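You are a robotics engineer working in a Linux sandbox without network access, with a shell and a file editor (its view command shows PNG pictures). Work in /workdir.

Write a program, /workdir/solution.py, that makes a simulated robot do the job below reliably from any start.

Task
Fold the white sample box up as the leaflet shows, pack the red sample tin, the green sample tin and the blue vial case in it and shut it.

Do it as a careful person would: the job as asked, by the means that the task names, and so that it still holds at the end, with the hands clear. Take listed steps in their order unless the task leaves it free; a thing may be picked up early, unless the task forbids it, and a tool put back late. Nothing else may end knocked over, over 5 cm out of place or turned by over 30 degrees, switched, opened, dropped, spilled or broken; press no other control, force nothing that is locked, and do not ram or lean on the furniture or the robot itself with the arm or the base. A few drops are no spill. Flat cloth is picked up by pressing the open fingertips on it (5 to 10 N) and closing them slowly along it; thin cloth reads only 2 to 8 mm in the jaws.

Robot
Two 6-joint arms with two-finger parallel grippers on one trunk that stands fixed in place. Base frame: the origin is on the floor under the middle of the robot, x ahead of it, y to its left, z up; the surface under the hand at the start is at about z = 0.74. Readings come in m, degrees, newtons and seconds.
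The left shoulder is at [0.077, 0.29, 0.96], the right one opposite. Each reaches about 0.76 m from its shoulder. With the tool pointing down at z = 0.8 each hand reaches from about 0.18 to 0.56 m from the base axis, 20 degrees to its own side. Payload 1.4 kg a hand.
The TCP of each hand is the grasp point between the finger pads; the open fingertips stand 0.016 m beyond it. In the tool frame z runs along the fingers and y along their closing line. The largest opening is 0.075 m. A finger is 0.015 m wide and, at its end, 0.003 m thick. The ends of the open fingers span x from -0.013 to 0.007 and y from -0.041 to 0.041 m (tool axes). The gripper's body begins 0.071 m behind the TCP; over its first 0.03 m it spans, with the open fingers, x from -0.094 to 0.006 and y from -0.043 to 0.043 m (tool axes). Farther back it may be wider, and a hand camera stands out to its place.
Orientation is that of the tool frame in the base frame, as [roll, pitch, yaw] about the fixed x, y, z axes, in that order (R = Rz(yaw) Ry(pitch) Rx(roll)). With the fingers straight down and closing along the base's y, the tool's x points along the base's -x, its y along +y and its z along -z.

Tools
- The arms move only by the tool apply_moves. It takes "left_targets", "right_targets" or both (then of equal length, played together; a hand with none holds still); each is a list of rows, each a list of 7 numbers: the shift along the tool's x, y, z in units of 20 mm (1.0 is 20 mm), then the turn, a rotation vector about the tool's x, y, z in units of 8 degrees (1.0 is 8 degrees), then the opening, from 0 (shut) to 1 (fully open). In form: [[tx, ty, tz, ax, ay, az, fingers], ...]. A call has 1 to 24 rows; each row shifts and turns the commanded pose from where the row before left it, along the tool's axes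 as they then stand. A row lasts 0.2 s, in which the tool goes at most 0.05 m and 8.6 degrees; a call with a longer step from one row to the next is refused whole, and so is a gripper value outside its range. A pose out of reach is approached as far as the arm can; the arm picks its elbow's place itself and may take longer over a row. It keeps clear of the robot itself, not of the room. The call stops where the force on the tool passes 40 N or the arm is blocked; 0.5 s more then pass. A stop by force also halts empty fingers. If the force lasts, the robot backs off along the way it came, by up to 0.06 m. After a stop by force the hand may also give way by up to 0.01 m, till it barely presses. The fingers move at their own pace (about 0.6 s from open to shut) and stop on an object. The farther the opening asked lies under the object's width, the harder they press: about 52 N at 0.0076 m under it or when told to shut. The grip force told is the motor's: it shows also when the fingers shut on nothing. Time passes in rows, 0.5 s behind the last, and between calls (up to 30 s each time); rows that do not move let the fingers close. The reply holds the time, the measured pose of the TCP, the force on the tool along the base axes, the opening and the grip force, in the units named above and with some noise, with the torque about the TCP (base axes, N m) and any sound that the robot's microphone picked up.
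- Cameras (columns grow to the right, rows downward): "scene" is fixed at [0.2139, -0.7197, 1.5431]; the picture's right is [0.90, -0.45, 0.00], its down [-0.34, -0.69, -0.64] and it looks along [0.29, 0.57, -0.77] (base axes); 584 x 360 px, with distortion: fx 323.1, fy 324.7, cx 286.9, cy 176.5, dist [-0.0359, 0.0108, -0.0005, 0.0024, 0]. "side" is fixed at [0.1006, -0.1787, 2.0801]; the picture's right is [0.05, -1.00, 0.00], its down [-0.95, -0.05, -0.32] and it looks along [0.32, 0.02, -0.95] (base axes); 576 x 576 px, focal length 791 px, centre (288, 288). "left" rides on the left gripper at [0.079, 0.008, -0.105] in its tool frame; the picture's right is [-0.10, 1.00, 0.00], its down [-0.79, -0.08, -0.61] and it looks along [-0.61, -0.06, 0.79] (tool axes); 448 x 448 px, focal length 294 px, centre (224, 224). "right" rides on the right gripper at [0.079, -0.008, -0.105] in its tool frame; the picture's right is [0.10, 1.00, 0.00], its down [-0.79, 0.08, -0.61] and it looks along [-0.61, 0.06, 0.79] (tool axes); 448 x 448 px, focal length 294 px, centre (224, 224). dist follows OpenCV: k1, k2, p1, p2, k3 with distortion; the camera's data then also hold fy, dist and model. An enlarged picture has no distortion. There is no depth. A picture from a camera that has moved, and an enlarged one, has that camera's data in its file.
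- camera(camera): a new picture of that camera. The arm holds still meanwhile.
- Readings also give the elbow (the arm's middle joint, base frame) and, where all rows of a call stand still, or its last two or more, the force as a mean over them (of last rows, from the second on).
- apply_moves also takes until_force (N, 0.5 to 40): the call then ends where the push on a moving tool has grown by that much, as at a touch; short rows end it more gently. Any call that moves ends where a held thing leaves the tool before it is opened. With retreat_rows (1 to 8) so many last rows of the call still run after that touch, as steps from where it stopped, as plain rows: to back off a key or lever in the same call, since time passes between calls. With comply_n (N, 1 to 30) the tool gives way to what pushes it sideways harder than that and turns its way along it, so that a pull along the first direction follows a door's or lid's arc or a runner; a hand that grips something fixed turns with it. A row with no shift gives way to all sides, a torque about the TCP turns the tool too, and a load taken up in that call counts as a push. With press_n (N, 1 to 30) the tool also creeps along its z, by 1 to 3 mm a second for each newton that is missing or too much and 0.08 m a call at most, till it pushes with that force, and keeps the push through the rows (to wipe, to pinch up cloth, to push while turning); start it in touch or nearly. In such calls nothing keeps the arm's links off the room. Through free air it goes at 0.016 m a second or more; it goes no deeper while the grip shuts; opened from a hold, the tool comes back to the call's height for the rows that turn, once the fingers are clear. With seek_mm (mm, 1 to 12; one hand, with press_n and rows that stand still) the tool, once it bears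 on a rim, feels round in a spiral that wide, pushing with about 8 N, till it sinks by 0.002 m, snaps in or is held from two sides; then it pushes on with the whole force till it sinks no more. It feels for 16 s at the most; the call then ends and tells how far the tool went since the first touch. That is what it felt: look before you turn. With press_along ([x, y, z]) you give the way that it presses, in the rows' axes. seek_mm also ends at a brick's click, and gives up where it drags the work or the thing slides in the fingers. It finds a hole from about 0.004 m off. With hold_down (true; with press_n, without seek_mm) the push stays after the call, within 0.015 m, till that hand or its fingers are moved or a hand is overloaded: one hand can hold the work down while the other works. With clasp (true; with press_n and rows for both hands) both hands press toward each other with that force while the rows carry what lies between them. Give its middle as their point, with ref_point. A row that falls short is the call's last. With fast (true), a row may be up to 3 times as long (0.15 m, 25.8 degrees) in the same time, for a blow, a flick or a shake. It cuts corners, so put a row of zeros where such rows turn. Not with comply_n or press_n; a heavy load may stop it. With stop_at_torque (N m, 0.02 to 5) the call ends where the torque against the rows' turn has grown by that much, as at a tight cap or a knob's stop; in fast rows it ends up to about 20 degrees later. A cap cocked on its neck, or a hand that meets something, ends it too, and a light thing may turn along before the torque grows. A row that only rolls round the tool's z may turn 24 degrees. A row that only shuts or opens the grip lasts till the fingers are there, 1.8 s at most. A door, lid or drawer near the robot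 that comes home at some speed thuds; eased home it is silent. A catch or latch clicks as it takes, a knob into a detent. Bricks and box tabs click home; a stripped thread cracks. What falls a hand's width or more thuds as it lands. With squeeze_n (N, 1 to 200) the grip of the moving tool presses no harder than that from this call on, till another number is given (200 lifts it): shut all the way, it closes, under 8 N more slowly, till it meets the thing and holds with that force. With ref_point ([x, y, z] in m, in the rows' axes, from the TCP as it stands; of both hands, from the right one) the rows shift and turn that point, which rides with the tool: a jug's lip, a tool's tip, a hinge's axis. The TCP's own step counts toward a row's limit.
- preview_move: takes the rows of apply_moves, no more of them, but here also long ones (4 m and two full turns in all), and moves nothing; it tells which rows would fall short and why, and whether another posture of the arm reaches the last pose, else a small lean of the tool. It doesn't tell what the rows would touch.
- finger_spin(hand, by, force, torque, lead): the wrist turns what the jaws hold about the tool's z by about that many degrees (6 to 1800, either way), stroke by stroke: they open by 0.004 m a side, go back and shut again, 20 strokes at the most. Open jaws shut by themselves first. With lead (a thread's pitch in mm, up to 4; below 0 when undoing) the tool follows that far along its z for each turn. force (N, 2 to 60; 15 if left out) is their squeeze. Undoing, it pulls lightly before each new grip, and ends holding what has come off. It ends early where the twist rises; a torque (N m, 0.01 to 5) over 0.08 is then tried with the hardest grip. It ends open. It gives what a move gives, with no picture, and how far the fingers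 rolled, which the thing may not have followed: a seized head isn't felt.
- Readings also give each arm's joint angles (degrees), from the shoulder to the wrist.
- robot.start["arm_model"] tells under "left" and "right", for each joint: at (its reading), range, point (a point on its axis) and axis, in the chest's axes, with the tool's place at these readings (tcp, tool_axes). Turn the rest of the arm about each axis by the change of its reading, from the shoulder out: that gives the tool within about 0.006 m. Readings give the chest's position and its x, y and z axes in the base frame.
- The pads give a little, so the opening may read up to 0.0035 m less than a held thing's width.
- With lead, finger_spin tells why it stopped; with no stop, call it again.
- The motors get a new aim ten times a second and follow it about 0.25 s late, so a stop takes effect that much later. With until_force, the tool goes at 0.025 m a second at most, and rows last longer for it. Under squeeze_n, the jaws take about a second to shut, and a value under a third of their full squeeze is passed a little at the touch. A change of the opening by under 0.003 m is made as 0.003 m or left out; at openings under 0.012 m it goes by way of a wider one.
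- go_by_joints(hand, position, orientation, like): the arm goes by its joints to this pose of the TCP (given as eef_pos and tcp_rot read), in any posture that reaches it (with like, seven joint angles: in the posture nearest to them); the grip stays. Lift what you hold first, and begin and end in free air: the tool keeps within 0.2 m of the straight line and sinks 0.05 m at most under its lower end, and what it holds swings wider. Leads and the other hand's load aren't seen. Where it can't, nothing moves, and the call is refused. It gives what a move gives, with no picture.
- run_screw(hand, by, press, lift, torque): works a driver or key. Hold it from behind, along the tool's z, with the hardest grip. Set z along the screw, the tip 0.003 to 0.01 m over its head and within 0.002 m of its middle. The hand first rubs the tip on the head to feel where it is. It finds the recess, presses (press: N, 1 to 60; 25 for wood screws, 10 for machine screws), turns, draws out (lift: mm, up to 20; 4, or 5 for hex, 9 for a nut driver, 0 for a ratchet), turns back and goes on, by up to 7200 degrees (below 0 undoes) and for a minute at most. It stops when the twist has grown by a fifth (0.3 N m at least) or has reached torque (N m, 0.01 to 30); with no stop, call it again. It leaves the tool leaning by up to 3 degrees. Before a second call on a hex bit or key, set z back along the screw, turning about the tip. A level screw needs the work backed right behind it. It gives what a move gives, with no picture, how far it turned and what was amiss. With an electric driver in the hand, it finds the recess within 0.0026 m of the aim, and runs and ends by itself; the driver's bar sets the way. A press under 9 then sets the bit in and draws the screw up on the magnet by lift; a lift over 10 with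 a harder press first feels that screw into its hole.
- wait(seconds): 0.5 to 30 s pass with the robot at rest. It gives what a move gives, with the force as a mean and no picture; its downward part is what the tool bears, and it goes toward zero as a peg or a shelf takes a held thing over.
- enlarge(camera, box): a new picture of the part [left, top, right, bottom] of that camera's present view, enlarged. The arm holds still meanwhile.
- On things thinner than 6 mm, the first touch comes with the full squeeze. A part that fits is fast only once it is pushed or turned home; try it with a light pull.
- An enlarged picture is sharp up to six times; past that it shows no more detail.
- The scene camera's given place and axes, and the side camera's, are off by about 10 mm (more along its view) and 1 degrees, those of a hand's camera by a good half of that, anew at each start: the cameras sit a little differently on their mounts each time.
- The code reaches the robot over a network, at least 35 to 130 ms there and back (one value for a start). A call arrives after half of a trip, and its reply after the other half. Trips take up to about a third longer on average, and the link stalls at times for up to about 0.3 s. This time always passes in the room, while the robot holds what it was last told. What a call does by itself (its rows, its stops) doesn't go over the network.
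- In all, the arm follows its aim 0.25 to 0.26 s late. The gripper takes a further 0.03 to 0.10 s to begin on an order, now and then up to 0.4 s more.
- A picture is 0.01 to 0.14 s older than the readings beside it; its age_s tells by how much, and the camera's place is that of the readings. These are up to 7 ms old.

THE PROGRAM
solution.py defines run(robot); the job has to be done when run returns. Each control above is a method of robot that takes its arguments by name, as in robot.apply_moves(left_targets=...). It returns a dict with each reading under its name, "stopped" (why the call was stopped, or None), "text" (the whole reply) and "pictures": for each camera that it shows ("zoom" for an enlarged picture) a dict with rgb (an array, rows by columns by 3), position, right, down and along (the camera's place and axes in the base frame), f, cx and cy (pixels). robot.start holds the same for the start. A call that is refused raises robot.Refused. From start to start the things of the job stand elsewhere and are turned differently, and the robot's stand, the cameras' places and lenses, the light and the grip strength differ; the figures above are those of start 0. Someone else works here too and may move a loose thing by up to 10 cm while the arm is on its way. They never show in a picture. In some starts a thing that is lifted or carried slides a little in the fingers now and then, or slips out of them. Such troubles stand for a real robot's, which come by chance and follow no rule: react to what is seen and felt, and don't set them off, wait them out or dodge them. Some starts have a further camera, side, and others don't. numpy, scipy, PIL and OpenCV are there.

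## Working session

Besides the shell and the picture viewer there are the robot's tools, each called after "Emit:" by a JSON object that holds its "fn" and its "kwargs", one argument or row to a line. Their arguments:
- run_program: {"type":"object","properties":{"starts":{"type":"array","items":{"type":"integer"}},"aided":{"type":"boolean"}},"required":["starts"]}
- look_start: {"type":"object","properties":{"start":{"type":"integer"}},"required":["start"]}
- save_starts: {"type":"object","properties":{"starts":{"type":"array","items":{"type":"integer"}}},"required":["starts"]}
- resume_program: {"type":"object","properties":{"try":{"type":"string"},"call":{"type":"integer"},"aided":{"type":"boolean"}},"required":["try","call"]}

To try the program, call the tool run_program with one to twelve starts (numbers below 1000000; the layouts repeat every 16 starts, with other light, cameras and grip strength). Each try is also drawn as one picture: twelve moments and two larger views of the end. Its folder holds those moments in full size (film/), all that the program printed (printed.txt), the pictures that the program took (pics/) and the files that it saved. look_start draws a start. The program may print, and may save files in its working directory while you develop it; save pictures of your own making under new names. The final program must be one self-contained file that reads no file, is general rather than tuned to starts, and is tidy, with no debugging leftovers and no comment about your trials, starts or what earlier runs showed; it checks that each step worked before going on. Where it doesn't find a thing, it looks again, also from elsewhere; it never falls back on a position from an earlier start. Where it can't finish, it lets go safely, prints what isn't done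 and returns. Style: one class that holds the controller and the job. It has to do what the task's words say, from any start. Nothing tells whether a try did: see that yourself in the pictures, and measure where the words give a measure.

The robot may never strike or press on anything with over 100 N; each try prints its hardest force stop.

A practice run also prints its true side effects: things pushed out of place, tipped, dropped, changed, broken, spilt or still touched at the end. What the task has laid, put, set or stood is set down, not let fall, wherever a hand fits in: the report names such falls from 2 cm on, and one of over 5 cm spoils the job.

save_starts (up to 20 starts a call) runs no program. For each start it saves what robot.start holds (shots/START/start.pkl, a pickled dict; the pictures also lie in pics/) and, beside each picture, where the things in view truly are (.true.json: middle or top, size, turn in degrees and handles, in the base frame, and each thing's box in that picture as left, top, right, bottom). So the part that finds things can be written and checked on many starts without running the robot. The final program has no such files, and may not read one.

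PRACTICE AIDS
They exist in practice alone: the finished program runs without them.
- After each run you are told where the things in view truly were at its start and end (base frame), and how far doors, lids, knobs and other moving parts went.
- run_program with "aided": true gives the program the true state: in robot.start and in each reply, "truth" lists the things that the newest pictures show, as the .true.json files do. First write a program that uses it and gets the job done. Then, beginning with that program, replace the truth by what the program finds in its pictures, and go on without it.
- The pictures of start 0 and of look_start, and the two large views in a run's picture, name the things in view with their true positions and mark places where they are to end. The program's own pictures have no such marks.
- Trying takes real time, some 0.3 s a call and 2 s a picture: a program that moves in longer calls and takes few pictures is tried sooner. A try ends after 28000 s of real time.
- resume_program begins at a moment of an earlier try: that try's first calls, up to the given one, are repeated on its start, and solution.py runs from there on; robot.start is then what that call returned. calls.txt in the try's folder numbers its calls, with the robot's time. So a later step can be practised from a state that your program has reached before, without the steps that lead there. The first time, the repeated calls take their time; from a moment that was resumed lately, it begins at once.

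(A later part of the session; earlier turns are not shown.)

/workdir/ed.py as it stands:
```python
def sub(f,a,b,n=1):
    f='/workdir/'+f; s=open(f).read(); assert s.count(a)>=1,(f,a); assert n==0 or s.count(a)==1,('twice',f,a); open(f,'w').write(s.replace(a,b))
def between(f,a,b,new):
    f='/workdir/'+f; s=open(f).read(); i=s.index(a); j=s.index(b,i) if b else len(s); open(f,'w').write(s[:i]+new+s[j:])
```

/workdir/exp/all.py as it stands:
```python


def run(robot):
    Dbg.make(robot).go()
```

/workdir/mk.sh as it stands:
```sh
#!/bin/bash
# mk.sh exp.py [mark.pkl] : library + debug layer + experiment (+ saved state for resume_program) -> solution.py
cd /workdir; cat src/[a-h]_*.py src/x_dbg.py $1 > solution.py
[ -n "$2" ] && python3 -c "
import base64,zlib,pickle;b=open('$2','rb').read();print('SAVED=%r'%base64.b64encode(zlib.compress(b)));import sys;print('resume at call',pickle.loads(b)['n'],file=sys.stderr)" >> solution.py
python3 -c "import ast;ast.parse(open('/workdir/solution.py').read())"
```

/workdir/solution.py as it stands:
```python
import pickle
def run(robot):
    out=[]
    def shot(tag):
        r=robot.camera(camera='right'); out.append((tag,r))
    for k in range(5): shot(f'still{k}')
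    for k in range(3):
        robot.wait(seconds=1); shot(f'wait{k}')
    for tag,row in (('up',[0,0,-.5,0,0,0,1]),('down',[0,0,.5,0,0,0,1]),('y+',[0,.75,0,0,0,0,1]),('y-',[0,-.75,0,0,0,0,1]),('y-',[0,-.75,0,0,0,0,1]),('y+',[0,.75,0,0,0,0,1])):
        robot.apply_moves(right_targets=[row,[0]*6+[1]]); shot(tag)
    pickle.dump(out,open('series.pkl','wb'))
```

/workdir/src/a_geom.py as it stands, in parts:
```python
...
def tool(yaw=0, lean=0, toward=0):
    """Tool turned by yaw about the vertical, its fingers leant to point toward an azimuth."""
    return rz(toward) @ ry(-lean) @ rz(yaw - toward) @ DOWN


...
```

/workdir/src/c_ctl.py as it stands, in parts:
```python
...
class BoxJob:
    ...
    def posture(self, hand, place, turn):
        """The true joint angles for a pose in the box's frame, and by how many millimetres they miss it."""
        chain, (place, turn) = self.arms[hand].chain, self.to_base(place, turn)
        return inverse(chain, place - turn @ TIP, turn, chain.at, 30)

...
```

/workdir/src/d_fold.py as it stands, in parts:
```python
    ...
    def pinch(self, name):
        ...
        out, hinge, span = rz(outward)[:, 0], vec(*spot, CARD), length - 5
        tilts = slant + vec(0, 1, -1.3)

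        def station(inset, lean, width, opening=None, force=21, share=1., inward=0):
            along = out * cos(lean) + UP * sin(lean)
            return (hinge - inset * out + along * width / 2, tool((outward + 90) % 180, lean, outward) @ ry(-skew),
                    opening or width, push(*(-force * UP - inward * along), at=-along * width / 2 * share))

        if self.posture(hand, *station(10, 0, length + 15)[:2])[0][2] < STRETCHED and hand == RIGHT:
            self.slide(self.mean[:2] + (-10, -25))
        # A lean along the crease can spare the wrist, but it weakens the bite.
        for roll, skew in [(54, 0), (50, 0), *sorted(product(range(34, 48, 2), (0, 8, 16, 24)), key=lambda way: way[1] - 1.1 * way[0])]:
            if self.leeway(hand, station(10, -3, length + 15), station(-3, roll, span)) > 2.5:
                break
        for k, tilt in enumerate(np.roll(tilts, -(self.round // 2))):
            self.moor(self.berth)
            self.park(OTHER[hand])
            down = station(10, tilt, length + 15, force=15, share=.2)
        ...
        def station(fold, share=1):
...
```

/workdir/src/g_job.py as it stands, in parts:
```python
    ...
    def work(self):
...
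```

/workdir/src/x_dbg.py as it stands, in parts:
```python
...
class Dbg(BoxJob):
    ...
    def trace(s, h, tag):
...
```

```bash
cd /workdir; cat > /tmp/e4.py <<'E'
exec(open('/workdir/ed.py').read())
sub('src/d_fold.py','''        if self.posture(hand, *station(10, 0, length + 15)[:2])[0][2] < STRETCHED and hand == RIGHT:
''','''        if outward == 0 and self.posture(hand, hinge + 22 * out, tool(90))[0][2] < STRETCHED:
''')
E
python3 /tmp/e4.py; (python3 dry.py 3 0 1 2 3 4 5 6 7 > /tmp/d1.txt 2>&1 &  python3 dry.py 3 8 9 10 11 12 13 14 15 > /tmp/d2.txt 2>&1; wait); cat /tmp/d1.txt /tmp/d2.txt | grep -v "True low [0-9]* .*bite near [a-z]* [45][02468] 0 -3.5$" | cut -c1-170 | awk '/==/{print;next} {k=$1$2$3$4$5$6; c[k]++; if(c[k]<=3) print}' | head -90
```

```text
== layout 0 [ 515.  -199.1] -14.0 edge 312
  move the red sample tin out of the True low 3 ('L6', ([-86., 395.,  85.])) gap 524 wx 434 15s draw [554. 121.]->[527. 205.] lean 10
  draw the blank near                True low 1 ('L6', ([-86., 395.,  96.])) gap 517 wx 393 16s [ 402. -199.]
  break the crease of the inner wall True low 2 ('L3', ([-10., 158.,  35.])) gap 317 wx 332 27s bite inner 44 0 -2.0
  roll the front wall over the ears  True low 3 ('L3', ([-58.,  78.,  82.])) gap 148 wx 393 29s
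  fold the near wing                 True low 2 ('L3', ([-58.,  78.,  85.])) gap 145 wx 303 37s
  raise the lid                      True low 2 ('R3', ([   0., -184.,  188.])) gap 243 wx 413 45s
  pack the red sample tin            True low 3 ('L6', ([127., 213.,  85.])) gap 387 wx 396 23s put [370.  22.]
  total 753
== layout 1 [412.6 -60. ] -348.0 edge 262
  raise the near side                True low 2 ('R3', ([-109.,  -35.,   34.])) gap 116 wx 299 65s bite near side 38 0 -3.5
  break the crease of the inner wall True low 4 ('L3', ([-10., 158.,  35.])) gap 319 wx 321 26s bite inner 44 0 -2.0
  raise the lid                      True low 3 ('R3', ([   0., -184.,  188.])) gap 242 wx 413 45s
  pack the red sample tin            True low 3 ('L6', ([143., 258.,  85.])) gap 387 wx 386 39s draw [609. 261.]->[533. 250.] lean 15 put [360.  22.]
  total 699
== layout 2 [ 460.1 -202.6] -344.0 edge 312
  break the crease of the inner wall True low 2 ('L3', ([-10., 158.,  35.])) gap 318 wx 332 27s bite inner 44 0 -2.0
  roll the front wall over the ears  True low 3 ('L3', ([-58.,  78.,  82.])) gap 148 wx 393 29s
  fold the near wing                 True low 2 ('L3', ([-58.,  78.,  85.])) gap 145 wx 303 37s
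  raise the lid                      True low 2 ('R3', ([   0., -184.,  188.])) gap 243 wx 413 45s
  total 751
== layout 3 [ 458.4 -235.2] -11.0 edge 262
  raise the lid                      True low 3 ('R3', ([   0., -184.,  188.])) gap 242 wx 413 45s
  total 723
== layout 4 [ 445.6 -242.6] -337.0 edge 262
  raise the lid                      True low 3 ('R3', ([   0., -184.,  188.])) gap 242 wx 413 45s
  total 746
== layout 5 [ 492.5 -259.5] -359.0 edge 262
  move the green sample tin out of t True low 2 ('L6', ([ 16., 379.,  85.])) gap 444 wx 344 20s put [301. 250.]
  total 747
== layout 6 [ 352.9 -139.3] -336.0 edge 212
  total 698
== layout 7 [459.1 -33.1] -354.0 edge 312
  raise the near side                True low 3 ('R3', ([-110.,  -35.,   34.])) gap 118 wx 298 62s bite near side 36 0 -3.5
  roll the front wall over the ears  True low 3 ('L3', ([-58.,  78.,  82.])) gap 148 wx 393 29s
  fold the near wing                 True low 2 ('L3', ([-58.,  78.,  85.])) gap 145 wx 303 37s
  raise the lid                      True low 2 ('R3', ([   0., -184.,  188.])) gap 243 wx 413 45s
  total 722
== layout 8 [507.  -41.4] -331.0 edge 312
  find the blank                     True low 0 ('R6', ([-48., -38., 120.])) gap 261 wx 340 11s
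  raise the near side                True low 1 ('R3', ([-109.,  -35.,   34.])) gap 115 wx 295 65s bite near side 38 0 -3.5
  total 725
== layout 9 [ 388.9 -339.7] -6.0 edge 212
  total 734
== layout 10 [ 479.9 -111.3] -3.0 edge 212
  find the blank                     True low 1 ('L3', ([-232.,  191.,  290.])) gap 213 wx 321 11s
  total 729
== layout 11 [ 468.1 -181.7] -355.0 edge 262
  total 721
== layout 12 [ 407.5 -133. ] -27.0 edge 212
  total 699
== layout 13 [ 433.1 -218. ] -30.0 edge 212
  total 744
== layout 14 [448.5 -40.7] -21.0 edge 262
  find the blank                     True low 1 ('L3', ([-237.,  219.,  297.])) gap 285 wx 339 11s
  total 707
== layout 15 [353.  -45.2] -352.0 edge 212
  pack the red sample tin            True low 3 ('L6', ([138., 243.,  85.])) gap 386 wx 386 36s draw [588. 240.]->[528. 235.] lean 10 put [360.  22.]
  total 674
```

```bash
cd /workdir; cat > final.sh <<'E'
#!/bin/bash
# final.sh : the library without its trace lines, plus run() -> solution.py
cd /workdir; cat src/[a-h]_*.py | grep -v '^ *self\.trace(' > solution.py
printf '\n\ndef run(robot):\n    BoxJob(robot).work()\n' >> solution.py
python3 -c "import ast;ast.parse(open('/workdir/solution.py').read())"; grep -c trace solution.py; wc -l solution.py
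E
chmod +x final.sh; ./final.sh; ./mk.sh exp/all.py
```

```text
1
1663 solution.py
```

Emit:
{"fn": "run_program", "kwargs": {
  "starts": [101,102,103,104,105,106,107,108,109,110,111,112],
  "aided": true
}}

```text
start 101: the program ran to its end; ended at 940 s after 480 calls; force stops 2, the hardest at 40 N; side effects: none; picture: runs/079_start101/film.png
truly, at the start (base frame, m): white sample box middle [0.492, -0.259, 0.741], turned -179.0 degrees; red sample tin middle [0.477, -0.009, 0.75], turned 140.0 degrees; white sample box inside top [0.493, -0.261, 0.743], turned -179.0 degrees; green sample tin middle [0.501, 0.12, 0.75], turned 150.0 degrees; blue vial case middle [0.597, 0.014, 0.75], turned -170.0 degrees; white sample box right side middle [0.381, -0.261, 0.741], turned to 0.0 degrees (shut 90.0, open 0.0); white sample box right back ear middle [0.383, -0.366, 0.741], turned to 0.0 degrees (shut 90.0, open 0.0); white sample box right front ear middle [0.38, -0.153, 0.741], turned to -0.0 degrees (shut 90.0, open 0.0); white sample box back wall middle [0.494, -0.366, 0.741], turned to -0.0 degrees (shut 90.0, open 0.0); white sample box right lid wing middle [0.394, -0.471, 0.741], turned to 0.0 degrees (shut 90.0, open 0.0); white sample box front wall middle [0.491, -0.153, 0.741], turned to -0.0 degrees (shut 90.0, open 0.0); white sample box wall top middle [0.491, -0.125, 0.741], turned to -0.0 degrees (shut 90.0, open 0.0); white sample box inner wall middle [0.491, -0.098, 0.741], turned to 0.0 degrees (shut 90.0, open 0.0); white sample box lid middle [0.495, -0.467, 0.741], turned to 0.0 degrees (shut 90.0, open 0.0); white sample box left side middle [0.604, -0.258, 0.741], turned to 0.0 degrees (shut 90.0,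 open 0.0); white sample box left back ear middle [0.605, -0.364, 0.741], turned to 0.0 degrees (shut 90.0, open 0.0)
truly, at the end (base frame, m): white sample box middle [0.389, -0.006, 0.741], turned -180.0 degrees; red sample tin middle [0.376, 0.247, 0.75], turned 80.0 degrees; white sample box inside top [0.389, -0.008, 0.743], turned -180.0 degrees; green sample tin middle [0.303, 0.247, 0.75], turned 136.0 degrees; blue vial case middle [0.597, 0.014, 0.75], turned -170.0 degrees; white sample box lid flap middle [0.391, -0.283, 0.82], turned to 68.3 degrees (shut 90.0, open 0.0); white sample box wall top middle [0.388, 0.072, 0.791], turned to 88.4 degrees (shut 90.0, open 0.0); white sample box right lid wing middle [0.31, -0.206, 0.797], turned to 95.4 degrees (shut 90.0, open 0.0); white sample box front wall middle [0.388, 0.076, 0.766], turned to 89.4 degrees (shut 90.0, open 0.0); white sample box inner wall middle [0.388, 0.068, 0.767], turned to 90.7 degrees (shut 90.0, open 0.0); white sample box left front ear middle [0.445, 0.073, 0.766], turned to 89.6 degrees (shut 90.0, open 0.0); white sample box right front ear middle [0.331, 0.072, 0.766], turned to 89.6 degrees (shut 90.0, open 0.0); white sample box lid middle [0.39, -0.208, 0.778], turned to -0.5 degrees (shut 90.0, open 0.0); white sample box left lid wing middle [0.471, -0.205, 0.797], turned to 94.3 degrees (shut 90.0, open 0.0); white sample box left side middle [0.475, -0.006, 0.766], turned to 90.0 degrees (shut 90.0, open 0.0); white sample box right side middle [0.302, -0.007, 0.766], turned to 90.0 degrees (shut 90.0, open 0.0)
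truly, parts that move: white sample box right side turns from 90 (shut) to 0 (open) degrees: 0 at the start, 0 to 159.7 on the way, 90 at the end; white sample box right back ear turns from 90 (shut) to 0 (open) degrees: 0 at the start, -74.4 to 160.4 on the way, 92.6 at the end; white sample box right front ear turns from 90 (shut) to 0 (open) degrees: -0 at the start, -74.4 to 154 on the way, 89.6 at the end; white sample box back wall turns from 90 (shut) to 0 (open) degrees: -0 at the start, -1 to 50 on the way, 17.2 at the end; white sample box right lid wing turns from 90 (shut) to 0 (open) degrees: 0 at the start, 0 to 164.1 on the way, 95.4 at the end; white sample box front wall turns from 90 (shut) to 0 (open) degrees: -0 at the start, -0.8 to 90.7 on the way, 89.4 at the end; white sample box wall top turns from 90 (shut) to 0 (open) degrees: -0 at the start, -0.7 to 89.6 on the way, 88.4 at the end; white sample box inner wall turns from 90 (shut) to 0 (open) degrees: 0 at the start, 0 to 138.3 on the way, 90.7 at the end
  10 find the blank MISHAP the camera does not make out its fingertips
  16 again: find the blank
  53 draw the blank near MISHAP a move was cut short (stopped in row 5 (right hand): the force on the tool passed its limit at 40 N (the readings are from after the stop); the
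  59 again: draw the blank near
  63 draw the blank near MISHAP a move was cut short (stopped in row 12 (right hand): the force on the tool passed its limit at 40 N (the readings are from after the stop); th
  69 again: draw the blank near
  195 again: break the crease of the far wing
  272 again: fold in the near back ear
  368 again: fold the far wing
  407 again: raise the lid
  409 raise the lid MISHAP the box is not where it was
  418 again: raise the lid
  423 raise the lid MISHAP the box is not where it was
  432 again: raise the lid
  437 raise the lid MISHAP the box is not where it was
  446 again: raise the lid
  451 raise the lid MISHAP the box is not where it was
  460 again: raise the lid
  465 raise the lid MISHAP the box is not where it was
FAILED 474 27 could not raise the lid: the box is not where it was fbe=92 fw=94 flap=68 nw=95 | d [ 0.  2.9 -1.2 0.1] t0

start 102: the program ran to its end; ended at 956 s after 458 calls; force stops 1, the hardest at 40 N; side effects: none; picture: runs/079_start102/film.png
truly, at the start (base frame, m): white sample box middle [0.353, -0.139, 0.741], turned -156.0 degrees; red sample tin middle [0.654, 0.135, 0.75], turned -54.0 degrees; white sample box inside top [0.354, -0.141, 0.743], turned -156.0 degrees; green sample tin middle [0.516, 0.075, 0.75], turned -105.0 degrees; blue vial case middle [0.432, 0.291, 0.75], turned -61.0 degrees; white sample box front wall middle [0.31, -0.042, 0.741], turned to -0.0 degrees (shut 90.0, open 0.0); white sample box wall top middle [0.299, -0.016, 0.741], turned to -0.0 degrees (shut 90.0, open 0.0); white sample box right side middle [0.251, -0.184, 0.741], turned to 0.0 degrees (shut 90.0, open 0.0); white sample box right front ear middle [0.208, -0.086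, 0.741], turned to -0.0 degrees (shut 90.0, open 0.0); white sample box inner wall middle [0.288, 0.009, 0.741], turned to 0.0 degrees (shut 90.0, open 0.0); white sample box left side middle [0.455, -0.095, 0.741], turned to 0.0 degrees (shut 90.0, open 0.0); white sample box left front ear middle [0.411, 0.004, 0.741], turned to -0.0 degrees (shut 90.0, open 0.0); white sample box back wall middle [0.396, -0.237, 0.741], turned to -0.0 degrees (shut 90.0, open 0.0); white sample box right back ear middle [0.294, -0.281, 0.741], turned to 0.0 degrees (shut 90.0, open 0.0); white sample box left back ear middle [0.497, -0.191, 0.741], turned to 0.0 degrees (shut 90.0, open 0.0); white sample box lid middle [0.436, -0.329, 0.741], turned to 0.0 degrees (shut 90.0, open 0.0)
truly, at the end (base frame, m): white sample box middle [0.395, -0.006, 0.741], turned -179.0 degrees; red sample tin middle [0.364, 0.024, 0.753], turned -145.0 degrees; white sample box inside top [0.395, -0.008, 0.743], turned -179.0 degrees; green sample tin middle [0.368, -0.033, 0.753], turned 121.0 degrees; blue vial case middle [0.427, 0.003, 0.753], turned -90.0 degrees; white sample box wall top middle [0.394, 0.072, 0.791], turned to 88.6 degrees (shut 90.0, open 0.0); white sample box lid flap middle [0.394, 0.064, 0.771], turned to 87.1 degrees (shut 90.0, open 0.0); white sample box front wall middle [0.394, 0.075, 0.766], turned to 89.4 degrees (shut 90.0, open 0.0); white sample box inner wall middle [0.394, 0.068, 0.767], turned to 90.8 degrees (shut 90.0, open 0.0); white sample box left front ear middle [0.451, 0.073, 0.766], turned to 89.6 degrees (shut 90.0, open 0.0); white sample box right front ear middle [0.337, 0.071, 0.766], turned to 89.6 degrees (shut 90.0, open 0.0); white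 sample box lid middle [0.396, -0.014, 0.791], turned to 92.2 degrees (shut 90.0, open 0.0); white sample box left lid wing middle [0.475, -0.009, 0.772], turned to 97.1 degrees (shut 90.0, open 0.0); white sample box right lid wing middle [0.315, -0.011, 0.772], turned to 95.4 degrees (shut 90.0, open 0.0); white sample box left side middle [0.482, -0.005, 0.766], turned to 90.3 degrees (shut 90.0, open 0.0); white sample box right side middle [0.309, -0.008, 0.766], turned to 90.0 degrees (shut 90.0, open 0.0)
truly, parts that move: white sample box front wall turns from 90 (shut) to 0 (open) degrees: -0 at the start, -0.6 to 90.7 on the way, 89.4 at the end; white sample box wall top turns from 90 (shut) to 0 (open) degrees: -0 at the start, -1 to 89.2 on the way, 88.6 at the end; white sample box right side turns from 90 (shut) to 0 (open) degrees: 0 at the start, 0 to 159.4 on the way, 90 at the end; white sample box right front ear turns from 90 (shut) to 0 (open) degrees: -0 at the start, -73.4 to 153.6 on the way, 89.6 at the end; white sample box inner wall turns from 90 (shut) to 0 (open) degrees: 0 at the start, 0 to 138.8 on the way, 90.8 at the end; white sample box left side turns from 90 (shut) to 0 (open) degrees: 0 at the start, 0 to 160.6 on the way, 90.3 at the end; white sample box left front ear turns from 90 (shut) to 0 (open) degrees: -0 at the start, -77.7 to 150.7 on the way, 89.6 at the end; white sample box back wall turns from 90 (shut) to 0 (open) degrees: -0 at the start, -2.3 to 90.5 on the way, 87.4 at the end
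  10 find the blank MISHAP the camera does not make out its fingertips
  16 again: find the blank
  61 raise the far side MISHAP a move was cut short (left hand out of reach, approached as far as the arm can: row 16 (row 16: the arm would meet the robot's body; short by 0
  67 again: raise the far side
  97 again: raise the far side
  121 break the crease of the near side MISHAP a move was cut short (stopped in row 3 (right hand): the force on the tool passed its limit at 40 N (the readings are from after the stop); the
  127 again: break the crease of the near side
DONE t=947 back=87 fw=97 flap=87 lid=92 nw=95 | d [ 5.9 4.4 -2.7 0.7] t0

start 103: the program ran to its end; ended at 843 s after 413 calls; force stops 0; side effects: none; picture: runs/079_start103/film.png
truly, at the start (base frame, m): white sample box middle [0.459, -0.033, 0.741], turned -174.0 degrees; red sample tin middle [0.415, 0.246, 0.75], turned 111.0 degrees; white sample box inside top [0.459, -0.035, 0.743], turned -174.0 degrees; green sample tin middle [0.63, 0.142, 0.75], turned 32.0 degrees; blue vial case middle [0.657, 0.014, 0.75], turned -66.0 degrees; white sample box right back ear middle [0.359, -0.149, 0.741], turned to 0.0 degrees (shut 90.0, open 0.0); white sample box right side middle [0.348, -0.044, 0.741], turned to 0.0 degrees (shut 90.0, open 0.0); white sample box right lid wing middle [0.379, -0.253, 0.741], turned to 0.0 degrees (shut 90.0, open 0.0); white sample box back wall middle [0.47, -0.139, 0.741], turned to -0.0 degrees (shut 90.0, open 0.0); white sample box right front ear middle [0.338, 0.063, 0.741], turned to -0.0 degrees (shut 90.0, open 0.0); white sample box lid middle [0.48, -0.239, 0.741], turned to 0.0 degrees (shut 90.0, open 0.0); white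 sample box inner wall middle [0.443, 0.128, 0.741], turned to 0.0 degrees (shut 90.0, open 0.0); white sample box front wall middle [0.449, 0.073, 0.741], turned to -0.0 degrees (shut 90.0, open 0.0); white sample box wall top middle [0.446, 0.1, 0.741], turned to -0.0 degrees (shut 90.0, open 0.0); white sample box left back ear middle [0.58, -0.127, 0.741], turned to 0.0 degrees (shut 90.0, open 0.0); white sample box left side middle [0.57, -0.022, 0.741], turned to 0.0 degrees (shut 90.0, open 0.0)
truly, at the end (base frame, m): white sample box middle [0.415, 0.0, 0.741], turned -178.0 degrees; red sample tin middle [0.379, 0.029, 0.753], turned 19.0 degrees; white sample box inside top [0.415, -0.002, 0.743], turned -178.0 degrees; green sample tin middle [0.386, -0.026, 0.753], turned -45.0 degrees; blue vial case middle [0.652, 0.019, 0.75], turned -66.0 degrees; white sample box lid flap middle [0.422, -0.202, 0.914], turned to 62.6 degrees (shut 90.0, open 0.0); white sample box right lid wing middle [0.34, -0.154, 0.849], turned to 94.5 degrees (shut 90.0, open 0.0); white sample box left side middle [0.502, 0.003, 0.766], turned to 90.4 degrees (shut 90.0, open 0.0); white sample box lid middle [0.421, -0.164, 0.835], turned to 10.9 degrees (shut 90.0, open 0.0); white sample box left front ear middle [0.47, 0.08, 0.766], turned to 89.6 degrees (shut 90.0, open 0.0); white sample box left back ear middle [0.477, -0.076, 0.766], turned to 89.6 degrees (shut 90.0, open 0.0); white sample box left lid wing middle [0.5, -0.148, 0.849], turned to 98.1 degrees (shut 90.0, open 0.0); white sample box wall top middle [0.413, 0.079, 0.791], turned to 88.1 degrees (shut 90.0, open 0.0); white sample box inner wall middle [0.413, 0.075, 0.767], turned to 91.1 degrees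 (shut 90.0, open 0.0); white sample box front wall middle [0.412, 0.082, 0.766], turned to 89.4 degrees (shut 90.0, open 0.0); white sample box right back ear middle [0.359, -0.082, 0.766], turned to 86.6 degrees (shut 90.0, open 0.0)
truly, parts that move: white sample box right back ear turns from 90 (shut) to 0 (open) degrees: 0 at the start, -75.2 to 160.6 on the way, 86.6 at the end; white sample box right side turns from 90 (shut) to 0 (open) degrees: 0 at the start, 0 to 160 on the way, 90.2 at the end; white sample box right lid wing turns from 90 (shut) to 0 (open) degrees: 0 at the start, 0 to 162.4 on the way, 94.5 at the end; white sample box back wall turns from 90 (shut) to 0 (open) degrees: -0 at the start, -2.1 to 90.5 on the way, 42 at the end; white sample box right front ear turns from 90 (shut) to 0 (open) degrees: -0 at the start, -75.2 to 153.2 on the way, 89.6 at the end; white sample box lid turns from 90 (shut) to 0 (open) degrees: 0 at the start, -0.2 to 27.2 on the way, 10.9 at the end; white sample box inner wall turns from 90 (shut) to 0 (open) degrees: 0 at the start, -0.1 to 137.9 on the way, 91.1 at the end; white sample box front wall turns from 90 (shut) to 0 (open) degrees: -0 at the start, -0.8 to 90.7 on the way, 89.4 at the end
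  350 pack the blue vial case MISHAP a move was cut short (stopped in row 19 (left hand): the arm was blocked; the commanded pose is now the measured one)
  356 again: pack the blue vial case
  360 pack the blue vial case MISHAP a move was cut short (stopped in row 19 (left hand): the arm was blocked; the commanded pose is now the measured one)
  366 again: pack the blue vial case
  370 pack the blue vial case MISHAP a move was cut short (stopped in row 19 (left hand): the arm was blocked; the commanded pose is now the measured one)
  376 again: pack the blue vial case
  380 pack the blue vial case MISHAP a move was cut short (stopped in row 19 (left hand): the arm was blocked; the commanded pose is now the measured one)
  386 again: pack the blue vial case
  390 pack the blue vial case MISHAP a move was cut short (stopped in row 19 (left hand): the arm was blocked; the commanded pose is now the measured one)
  396 again: pack the blue vial case
  400 pack the blue vial case MISHAP a move was cut short (stopped in row 19 (left hand): the arm was blocked; the commanded pose is now the measured one)
FAILED 406 30 could not pack the blue vial case: a move was cut short (stopped in row 19 (left hand): the arm was blocked; the commanded pose is now the measured one) back=42 fw=98 flap=63 lid=11 nw=94 | d [ 5. 13.7 -3.8 1.6] t0

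start 104: the program ran to its end; ended at 988 s after 478 calls; force stops 1, the hardest at 40 N; side effects: none; picture: runs/079_start104/film.png
truly, at the start (base frame, m): white sample box middle [0.507, -0.041, 0.741], turned -151.0 degrees; red sample tin middle [0.384, 0.182, 0.75], turned 111.0 degrees; white sample box inside top [0.508, -0.043, 0.743], turned -151.0 degrees; green sample tin middle [0.413, 0.282, 0.75], turned 154.0 degrees; blue vial case middle [0.551, 0.266, 0.75], turned -39.0 degrees; white sample box right front ear middle [0.358, -0.002, 0.741], turned to -0.0 degrees (shut 90.0, open 0.0); white sample box right side middle [0.41, -0.096, 0.741], turned to 0.0 degrees (shut 90.0, open 0.0); white sample box front wall middle [0.455, 0.051, 0.741], turned to -0.0 degrees (shut 90.0, open 0.0); white sample box wall top middle [0.441, 0.076, 0.741], turned to -0.0 degrees (shut 90.0, open 0.0); white sample box inner wall middle [0.428, 0.099, 0.741], turned to 0.0 degrees (shut 90.0, open 0.0); white sample box right back ear middle [0.462, -0.188, 0.741], turned to 0.0 degrees (shut 90.0, open 0.0); white sample box back wall middle [0.559, -0.134, 0.741], turned to -0.0 degrees (shut 90.0, open 0.0); white sample box left front ear middle [0.551, 0.107, 0.741], turned to -0.0 degrees (shut 90.0, open 0.0); white sample box left side middle [0.604, 0.013, 0.741], turned to 0.0 degrees (shut 90.0, open 0.0); white sample box right lid wing middle [0.522, -0.274, 0.741], turned to 0.0 degrees (shut 90.0, open 0.0); white sample box lid middle [0.608, -0.222, 0.741], turned to 0.0 degrees (shut 90.0, open 0.0)
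truly, at the end (base frame, m): white sample box middle [0.403, -0.004, 0.741], turned -179.0 degrees; white sample box inside top [0.403, -0.006, 0.743], turned -179.0 degrees; green sample tin middle [0.375, -0.031, 0.753], turned 74.0 degrees; blue vial case middle [0.436, 0.015, 0.753], turned -85.0 degrees; white sample box wall top middle [0.403, 0.075, 0.791], turned to 88.9 degrees (shut 90.0, open 0.0); white sample box lid flap middle [0.403, 0.066, 0.771], turned to 86.9 degrees (shut 90.0, open 0.0); white sample box front wall middle [0.403, 0.078, 0.766], turned to 89.4 degrees (shut 90.0, open 0.0); white sample box inner wall middle [0.403, 0.071, 0.766], turned to 90.5 degrees (shut 90.0, open 0.0); white sample box right front ear middle [0.345, 0.074, 0.766], turned to 89.6 degrees (shut 90.0, open 0.0); white sample box left front ear middle [0.46, 0.075, 0.766], turned to 89.6 degrees (shut 90.0, open 0.0); white sample box lid middle [0.403, -0.011, 0.791], turned to 92.4 degrees (shut 90.0, open 0.0); white sample box right lid wing middle [0.323, -0.009, 0.772], turned to 96.3 degrees (shut 90.0, open 0.0); white sample box left lid wing middle [0.483, -0.007, 0.772], turned to 96.6 degrees (shut 90.0, open 0.0); white sample box right side middle [0.317, -0.005, 0.766], turned to 89.8 degrees (shut 90.0, open 0.0); white sample box left side middle [0.49, -0.003, 0.766], turned to 90.0 degrees (shut 90.0, open 0.0); white sample box back wall middle [0.404, -0.087, 0.766], turned to 87.4 degrees (shut 90.0, open 0.0)
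truly, parts that move: white sample box right front ear turns from 90 (shut) to 0 (open) degrees: -0 at the start, -75.4 to 153.2 on the way, 89.6 at the end; white sample box right side turns from 90 (shut) to 0 (open) degrees: 0 at the start, 0 to 160 on the way, 89.8 at the end; white sample box front wall turns from 90 (shut) to 0 (open) degrees: -0 at the start, -0.7 to 90.7 on the way, 89.4 at the end; white sample box wall top turns from 90 (shut) to 0 (open) degrees: -0 at the start, -0.9 to 89.2 on the way, 88.9 at the end; white sample box inner wall turns from 90 (shut) to 0 (open) degrees: 0 at the start, -0.1 to 137.4 on the way, 90.5 at the end; white sample box right back ear turns from 90 (shut) to 0 (open) degrees: 0 at the start, -75.4 to 159.3 on the way, 89.4 at the end; white sample box back wall turns from 90 (shut) to 0 (open) degrees: -0 at the start, -0.5 to 90.6 on the way, 87.4 at the end; white sample box left front ear turns from 90 (shut) to 0 (open) degrees: -0 at the start, -75.6 to 150 on the way, 89.6 at the end
  150 again: break the crease of the far wing
  165 break the crease of the far wing MISHAP a move was cut short (stopped in row 2 (right hand): the force on the tool passed its limit at 40 N (the readings are from after the stop); the
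  171 again: break the crease of the far wing
DONE t=979 back=87 fw=97 flap=87 lid=92 nw=96 | d [-8.1 13.8 -2.2 2. ] t0

start 105: the program ran to its end; ended at 991 s after 468 calls; force stops 2, the hardest at 40 N; side effects: none; picture: runs/079_start105/film.png
truly, at the start (base frame, m): white sample box middle [0.389, -0.34, 0.741], turned 174.0 degrees; red sample tin middle [0.404, 0.111, 0.75], turned -51.0 degrees; white sample box inside top [0.389, -0.341, 0.743], turned 174.0 degrees; green sample tin middle [0.264, 0.038, 0.75], turned 5.0 degrees; blue vial case middle [0.509, 0.11, 0.75], turned -125.0 degrees; white sample box right front ear middle [0.29, -0.221, 0.741], turned to -0.0 degrees (shut 90.0, open 0.0); white sample box wall top middle [0.403, -0.206, 0.741], turned to -0.0 degrees (shut 90.0, open 0.0); white sample box inner wall middle [0.406, -0.179, 0.741], turned to 0.0 degrees (shut 90.0, open 0.0); white sample box front wall middle [0.4, -0.234, 0.741], turned to -0.0 degrees (shut 90.0, open 0.0); white sample box right side middle [0.278, -0.328, 0.741], turned to 0.0 degrees (shut 90.0, open 0.0); white sample box left front ear middle [0.51, -0.244, 0.741], turned to -0.0 degrees (shut 90.0, open 0.0); white sample box right back ear middle [0.268, -0.433, 0.741], turned to 0.0 degrees (shut 90.0, open 0.0); white sample box back wall middle [0.378, -0.445, 0.741], turned to -0.0 degrees (shut 90.0, open 0.0); white sample box left side middle [0.5, -0.351, 0.741], turned to 0.0 degrees (shut 90.0, open 0.0); white sample box left back ear middle [0.488, -0.456, 0.741], turned to 0.0 degrees (shut 90.0, open 0.0); white sample box right lid wing middle [0.267, -0.539, 0.741], turned to 0.0 degrees (shut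 90.0, open 0.0)
truly, at the end (base frame, m): white sample box middle [0.387, -0.017, 0.741], turned -179.0 degrees; green sample tin middle [0.356, -0.046, 0.753], turned -67.0 degrees; white sample box wall top middle [0.385, 0.061, 0.791], turned to 89.8 degrees (shut 90.0, open 0.0); white sample box lid flap middle [0.385, 0.053, 0.772], turned to 87.4 degrees (shut 90.0, open 0.0); white sample box front wall middle [0.385, 0.064, 0.766], turned to 89.4 degrees (shut 90.0, open 0.0); white sample box inner wall middle [0.385, 0.057, 0.766], turned to 89.4 degrees (shut 90.0, open 0.0); white sample box right front ear middle [0.328, 0.06, 0.766], turned to 89.6 degrees (shut 90.0, open 0.0); white sample box lid middle [0.387, -0.025, 0.791], turned to 92.1 degrees (shut 90.0, open 0.0); white sample box right lid wing middle [0.307, -0.023, 0.772], turned to 95.3 degrees (shut 90.0, open 0.0); white sample box left lid wing middle [0.468, -0.019, 0.772], turned to 94.5 degrees (shut 90.0, open 0.0); white sample box right side middle [0.301, -0.019, 0.766], turned to 90.8 degrees (shut 90.0, open 0.0); white sample box left side middle [0.473, -0.015, 0.766], turned to 90.1 degrees (shut 90.0, open 0.0); white sample box right back ear middle [0.33, -0.097, 0.766], turned to 89.5 degrees (shut 90.0, open 0.0); white sample box back wall middle [0.389, -0.1, 0.766], turned to 87.4 degrees (shut 90.0, open 0.0); white sample box left back ear middle [0.448, -0.094, 0.766], turned to 89.4 degrees (shut 90.0, open 0.0); box leaflet middle [0.719, -0.207, 0.873], turned -81.0 degrees
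truly, parts that move: white sample box right front ear turns from 90 (shut) to 0 (open) degrees: -0 at the start, -74.2 to 154.5 on the way, 89.6 at the end; white sample box wall top turns from 90 (shut) to 0 (open) degrees: -0 at the start, -0.9 to 90.8 on the way, 89.8 at the end; white sample box inner wall turns from 90 (shut) to 0 (open) degrees: 0 at the start, 0 to 137.7 on the way, 89.4 at the end; white sample box front wall turns from 90 (shut) to 0 (open) degrees: -0 at the start, -0.9 to 90.7 on the way, 89.4 at the end; white sample box right side turns from 90 (shut) to 0 (open) degrees: 0 at the start, 0 to 159.6 on the way, 90.8 at the end; white sample box left front ear turns from 90 (shut) to 0 (open) degrees: -0 at the start, -75.4 to 152 on the way, 89.6 at the end; white sample box right back ear turns from 90 (shut) to 0 (open) degrees: 0 at the start, -74.2 to 159.6 on the way, 89.5 at the end; white sample box back wall turns from 90 (shut) to 0 (open) degrees: -0 at the start, -1.2 to 90.5 on the way, 87.4 at the end
  116 break the crease of the near wing MISHAP a move was cut short (stopped in row 5 (right hand): the force on the tool passed its limit at 40 N (the readings are from after the stop); the
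  122 again: break the crease of the near wing
  208 break the crease of the inner wall MISHAP a move was cut short (stopped in row 3 (left hand): the force on the tool passed its limit at 40 N (the readings are from after the stop); the 
  214 again: break the crease of the inner wall
DONE t=982 back=87 fw=94 flap=87 lid=92 nw=95 | d [-0.4 1. -2.1 -0.1] t0

start 106: the program ran to its end; ended at 906 s after 423 calls; force stops 0; side effects: none; picture: runs/079_start106/film.png
truly, at the start (base frame, m): white sample box middle [0.48, -0.111, 0.741], turned 177.0 degrees; red sample tin middle [0.591, 0.116, 0.75], turned 165.0 degrees; white sample box inside top [0.48, -0.113, 0.743], turned 177.0 degrees; green sample tin middle [0.348, 0.104, 0.75], turned -113.0 degrees; blue vial case middle [0.47, 0.178, 0.75], turned -85.0 degrees; white sample box right front ear middle [0.375, 0.002, 0.741], turned to -0.0 degrees (shut 90.0, open 0.0); white sample box inner wall middle [0.488, 0.05, 0.741], turned to 0.0 degrees (shut 90.0, open 0.0); white sample box right side middle [0.369, -0.105, 0.741], turned to 0.0 degrees (shut 90.0, open 0.0); white sample box right back ear middle [0.364, -0.211, 0.741], turned to 0.0 degrees (shut 90.0, open 0.0); white sample box wall top middle [0.487, 0.023, 0.741], turned to -0.0 degrees (shut 90.0, open 0.0); white sample box front wall middle [0.485, -0.005, 0.741], turned to -0.0 degrees (shut 90.0, open 0.0); white sample box right lid wing middle [0.368, -0.316, 0.741], turned to 0.0 degrees (shut 90.0, open 0.0); white sample box back wall middle [0.474, -0.217, 0.741], turned to -0.0 degrees (shut 90.0, open 0.0); white sample box left front ear middle [0.596, -0.01, 0.741], turned to -0.0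 degrees (shut 90.0, open 0.0); white sample box lid middle [0.469, -0.318, 0.741], turned to 0.0 degrees (shut 90.0, open 0.0); white sample box left side middle [0.591, -0.117, 0.741], turned to 0.0 degrees (shut 90.0, open 0.0)
truly, at the end (base frame, m): white sample box middle [0.381, -0.02, 0.741], turned 177.0 degrees; red sample tin middle [0.352, 0.012, 0.753], turned 74.0 degrees; white sample box inside top [0.381, -0.022, 0.743], turned 177.0 degrees; green sample tin middle [0.351, -0.042, 0.753], turned 165.0 degrees; blue vial case middle [0.415, -0.008, 0.753], turned -92.0 degrees; white sample box wall top middle [0.385, 0.058, 0.791], turned to 89.4 degrees (shut 90.0, open 0.0); white sample box lid flap middle [0.385, 0.05, 0.772], turned to 87.6 degrees (shut 90.0, open 0.0); white sample box front wall middle [0.385, 0.062, 0.766], turned to 89.4 degrees (shut 90.0, open 0.0); white sample box inner wall middle [0.385, 0.055, 0.766], turned to 89.8 degrees (shut 90.0, open 0.0); white sample box right front ear middle [0.328, 0.061, 0.766], turned to 89.6 degrees (shut 90.0, open 0.0); white sample box left front ear middle [0.442, 0.055, 0.766], turned to 89.6 degrees (shut 90.0, open 0.0); white sample box lid middle [0.38, -0.027, 0.791], turned to 91.9 degrees (shut 90.0, open 0.0); white sample box right lid wing middle [0.3, -0.02, 0.773], turned to 95.0 degrees (shut 90.0, open 0.0); white sample box left lid wing middle [0.459, -0.028, 0.773], turned to 99.5 degrees (shut 90.0, open 0.0); white sample box right side middle [0.295, -0.015, 0.766], turned to 90.5 degrees (shut 90.0, open 0.0); white sample box left side middle [0.467, -0.025, 0.766], turned to 90.0 degrees (shut 90.0, open 0.0)
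truly, parts that move: white sample box right front ear turns from 90 (shut) to 0 (open) degrees: -0 at the start, -74.2 to 152.6 on the way, 89.6 at the end; white sample box inner wall turns from 90 (shut) to 0 (open) degrees: 0 at the start, -0.1 to 138.2 on the way, 89.8 at the end; white sample box right side turns from 90 (shut) to 0 (open) degrees: 0 at the start, 0 to 159.6 on the way, 90.5 at the end; white sample box right back ear turns from 90 (shut) to 0 (open) degrees: 0 at the start, -74.1 to 159.6 on the way, 89.6 at the end; white sample box wall top turns from 90 (shut) to 0 (open) degrees: -0 at the start, -0.8 to 89.9 on the way, 89.4 at the end; white sample box front wall turns from 90 (shut) to 0 (open) degrees: -0 at the start, -0.7 to 90.7 on the way, 89.4 at the end; white sample box right lid wing turns from 90 (shut) to 0 (open) degrees: 0 at the start, 0 to 163.6 on the way, 95 at the end; white sample box back wall turns from 90 (shut) to 0 (open) degrees: -0 at the start, -1.2 to 90.6 on the way, 87.4 at the end
  128 again: break the crease of the far wing
  302 again: fold the far wing
DONE t=897 back=87 fw=100 flap=88 lid=92 nw=95 | d [ -8.7 -15.7 -2.2 -2.7] t0

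start 107: the program ran to its end; ended at 871 s after 415 calls; force stops 1, the hardest at 40 N; side effects: none; picture: runs/079_start107/film.png
truly, at the start (base frame, m): white sample box middle [0.468, -0.182, 0.741], turned -175.0 degrees; red sample tin middle [0.405, 0.253, 0.75], turned 163.0 degrees; white sample box inside top [0.468, -0.183, 0.743], turned -175.0 degrees; green sample tin middle [0.517, 0.145, 0.75], turned 66.0 degrees; blue vial case middle [0.623, 0.126, 0.75], turned 121.0 degrees; white sample box right front ear middle [0.348, -0.084, 0.741], turned to -0.0 degrees (shut 90.0, open 0.0); white sample box right side middle [0.357, -0.191, 0.741], turned to 0.0 degrees (shut 90.0, open 0.0); white sample box wall top middle [0.457, -0.048, 0.741], turned to -0.0 degrees (shut 90.0, open 0.0); white sample box front wall middle [0.459, -0.076, 0.741], turned to -0.0 degrees (shut 90.0, open 0.0); white sample box inner wall middle [0.454, -0.021, 0.741], turned to 0.0 degrees (shut 90.0, open 0.0); white sample box right back ear middle [0.367, -0.297, 0.741], turned to 0.0 degrees (shut 90.0, open 0.0); white sample box back wall middle [0.477, -0.288, 0.741], turned to -0.0 degrees (shut 90.0, open 0.0); white sample box left front ear middle [0.57, -0.065, 0.741], turned to -0.0 degrees (shut 90.0, open 0.0); white sample box left side middle [0.579, -0.172, 0.741], turned to 0.0 degrees (shut 90.0, open 0.0); white sample box right lid wing middle [0.386, -0.4, 0.741], turned to 0.0 degrees (shut 90.0, open 0.0)
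truly, at the end (base frame, m): white sample box middle [0.408, -0.01, 0.741], turned -180.0 degrees; red sample tin middle [0.376, 0.022, 0.753], turned 88.0 degrees; green sample tin middle [0.378, -0.036, 0.753], turned -19.0 degrees; blue vial case middle [0.442, 0.003, 0.753], turned 92.0 degrees; white sample box wall top middle [0.407, 0.069, 0.791], turned to 88.0 degrees (shut 90.0, open 0.0); white sample box lid flap middle [0.408, 0.061, 0.772], turned to 87.6 degrees (shut 90.0, open 0.0); white sample box front wall middle [0.407, 0.072, 0.766], turned to 89.4 degrees (shut 90.0, open 0.0); white sample box inner wall middle [0.408, 0.065, 0.767], turned to 91.1 degrees (shut 90.0, open 0.0); white sample box left front ear middle [0.465, 0.069, 0.766], turned to 89.6 degrees (shut 90.0, open 0.0); white sample box lid middle [0.408, -0.017, 0.791], turned to 91.9 degrees (shut 90.0, open 0.0); white sample box right lid wing middle [0.328, -0.014, 0.773], turned to 95.4 degrees (shut 90.0, open 0.0); white sample box left lid wing middle [0.488, -0.013, 0.773], turned to 97.0 degrees (shut 90.0, open 0.0); white sample box right side middle [0.321, -0.01, 0.766], turned to 90.0 degrees (shut 90.0, open 0.0); white sample box left side middle [0.494, -0.009, 0.766], turned to 90.3 degrees (shut 90.0, open 0.0); white sample box back wall middle [0.408, -0.092, 0.766], turned to 87.4 degrees (shut 90.0, open 0.0); white sample box right back ear middle [0.349, -0.088, 0.766], turned to 89.4 degrees (shut 90.0, open 0.0)
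truly, parts that move: white sample box right front ear turns from 90 (shut) to 0 (open) degrees: -0 at the start, -73.6 to 153.8 on the way, 89.6 at the end; white sample box right side turns from 90 (shut) to 0 (open) degrees: 0 at the start, 0 to 159.5 on the way, 90 at the end; white sample box wall top turns from 90 (shut) to 0 (open) degrees: -0 at the start, -1 to 88.7 on the way, 88 at the end; white sample box front wall turns from 90 (shut) to 0 (open) degrees: -0 at the start, -0.6 to 90.7 on the way, 89.4 at the end; white sample box inner wall turns from 90 (shut) to 0 (open) degrees: 0 at the start, -0.1 to 138 on the way, 91.1 at the end; white sample box right back ear turns from 90 (shut) to 0 (open) degrees: 0 at the start, -73.6 to 160.8 on the way, 89.4 at the end; white sample box back wall turns from 90 (shut) to 0 (open) degrees: -0 at the start, -1.2 to 90.5 on the way, 87.4 at the end; white sample box left front ear turns from 90 (shut) to 0 (open) degrees: -0 at the start, -75.2 to 151.8 on the way, 89.6 at the end
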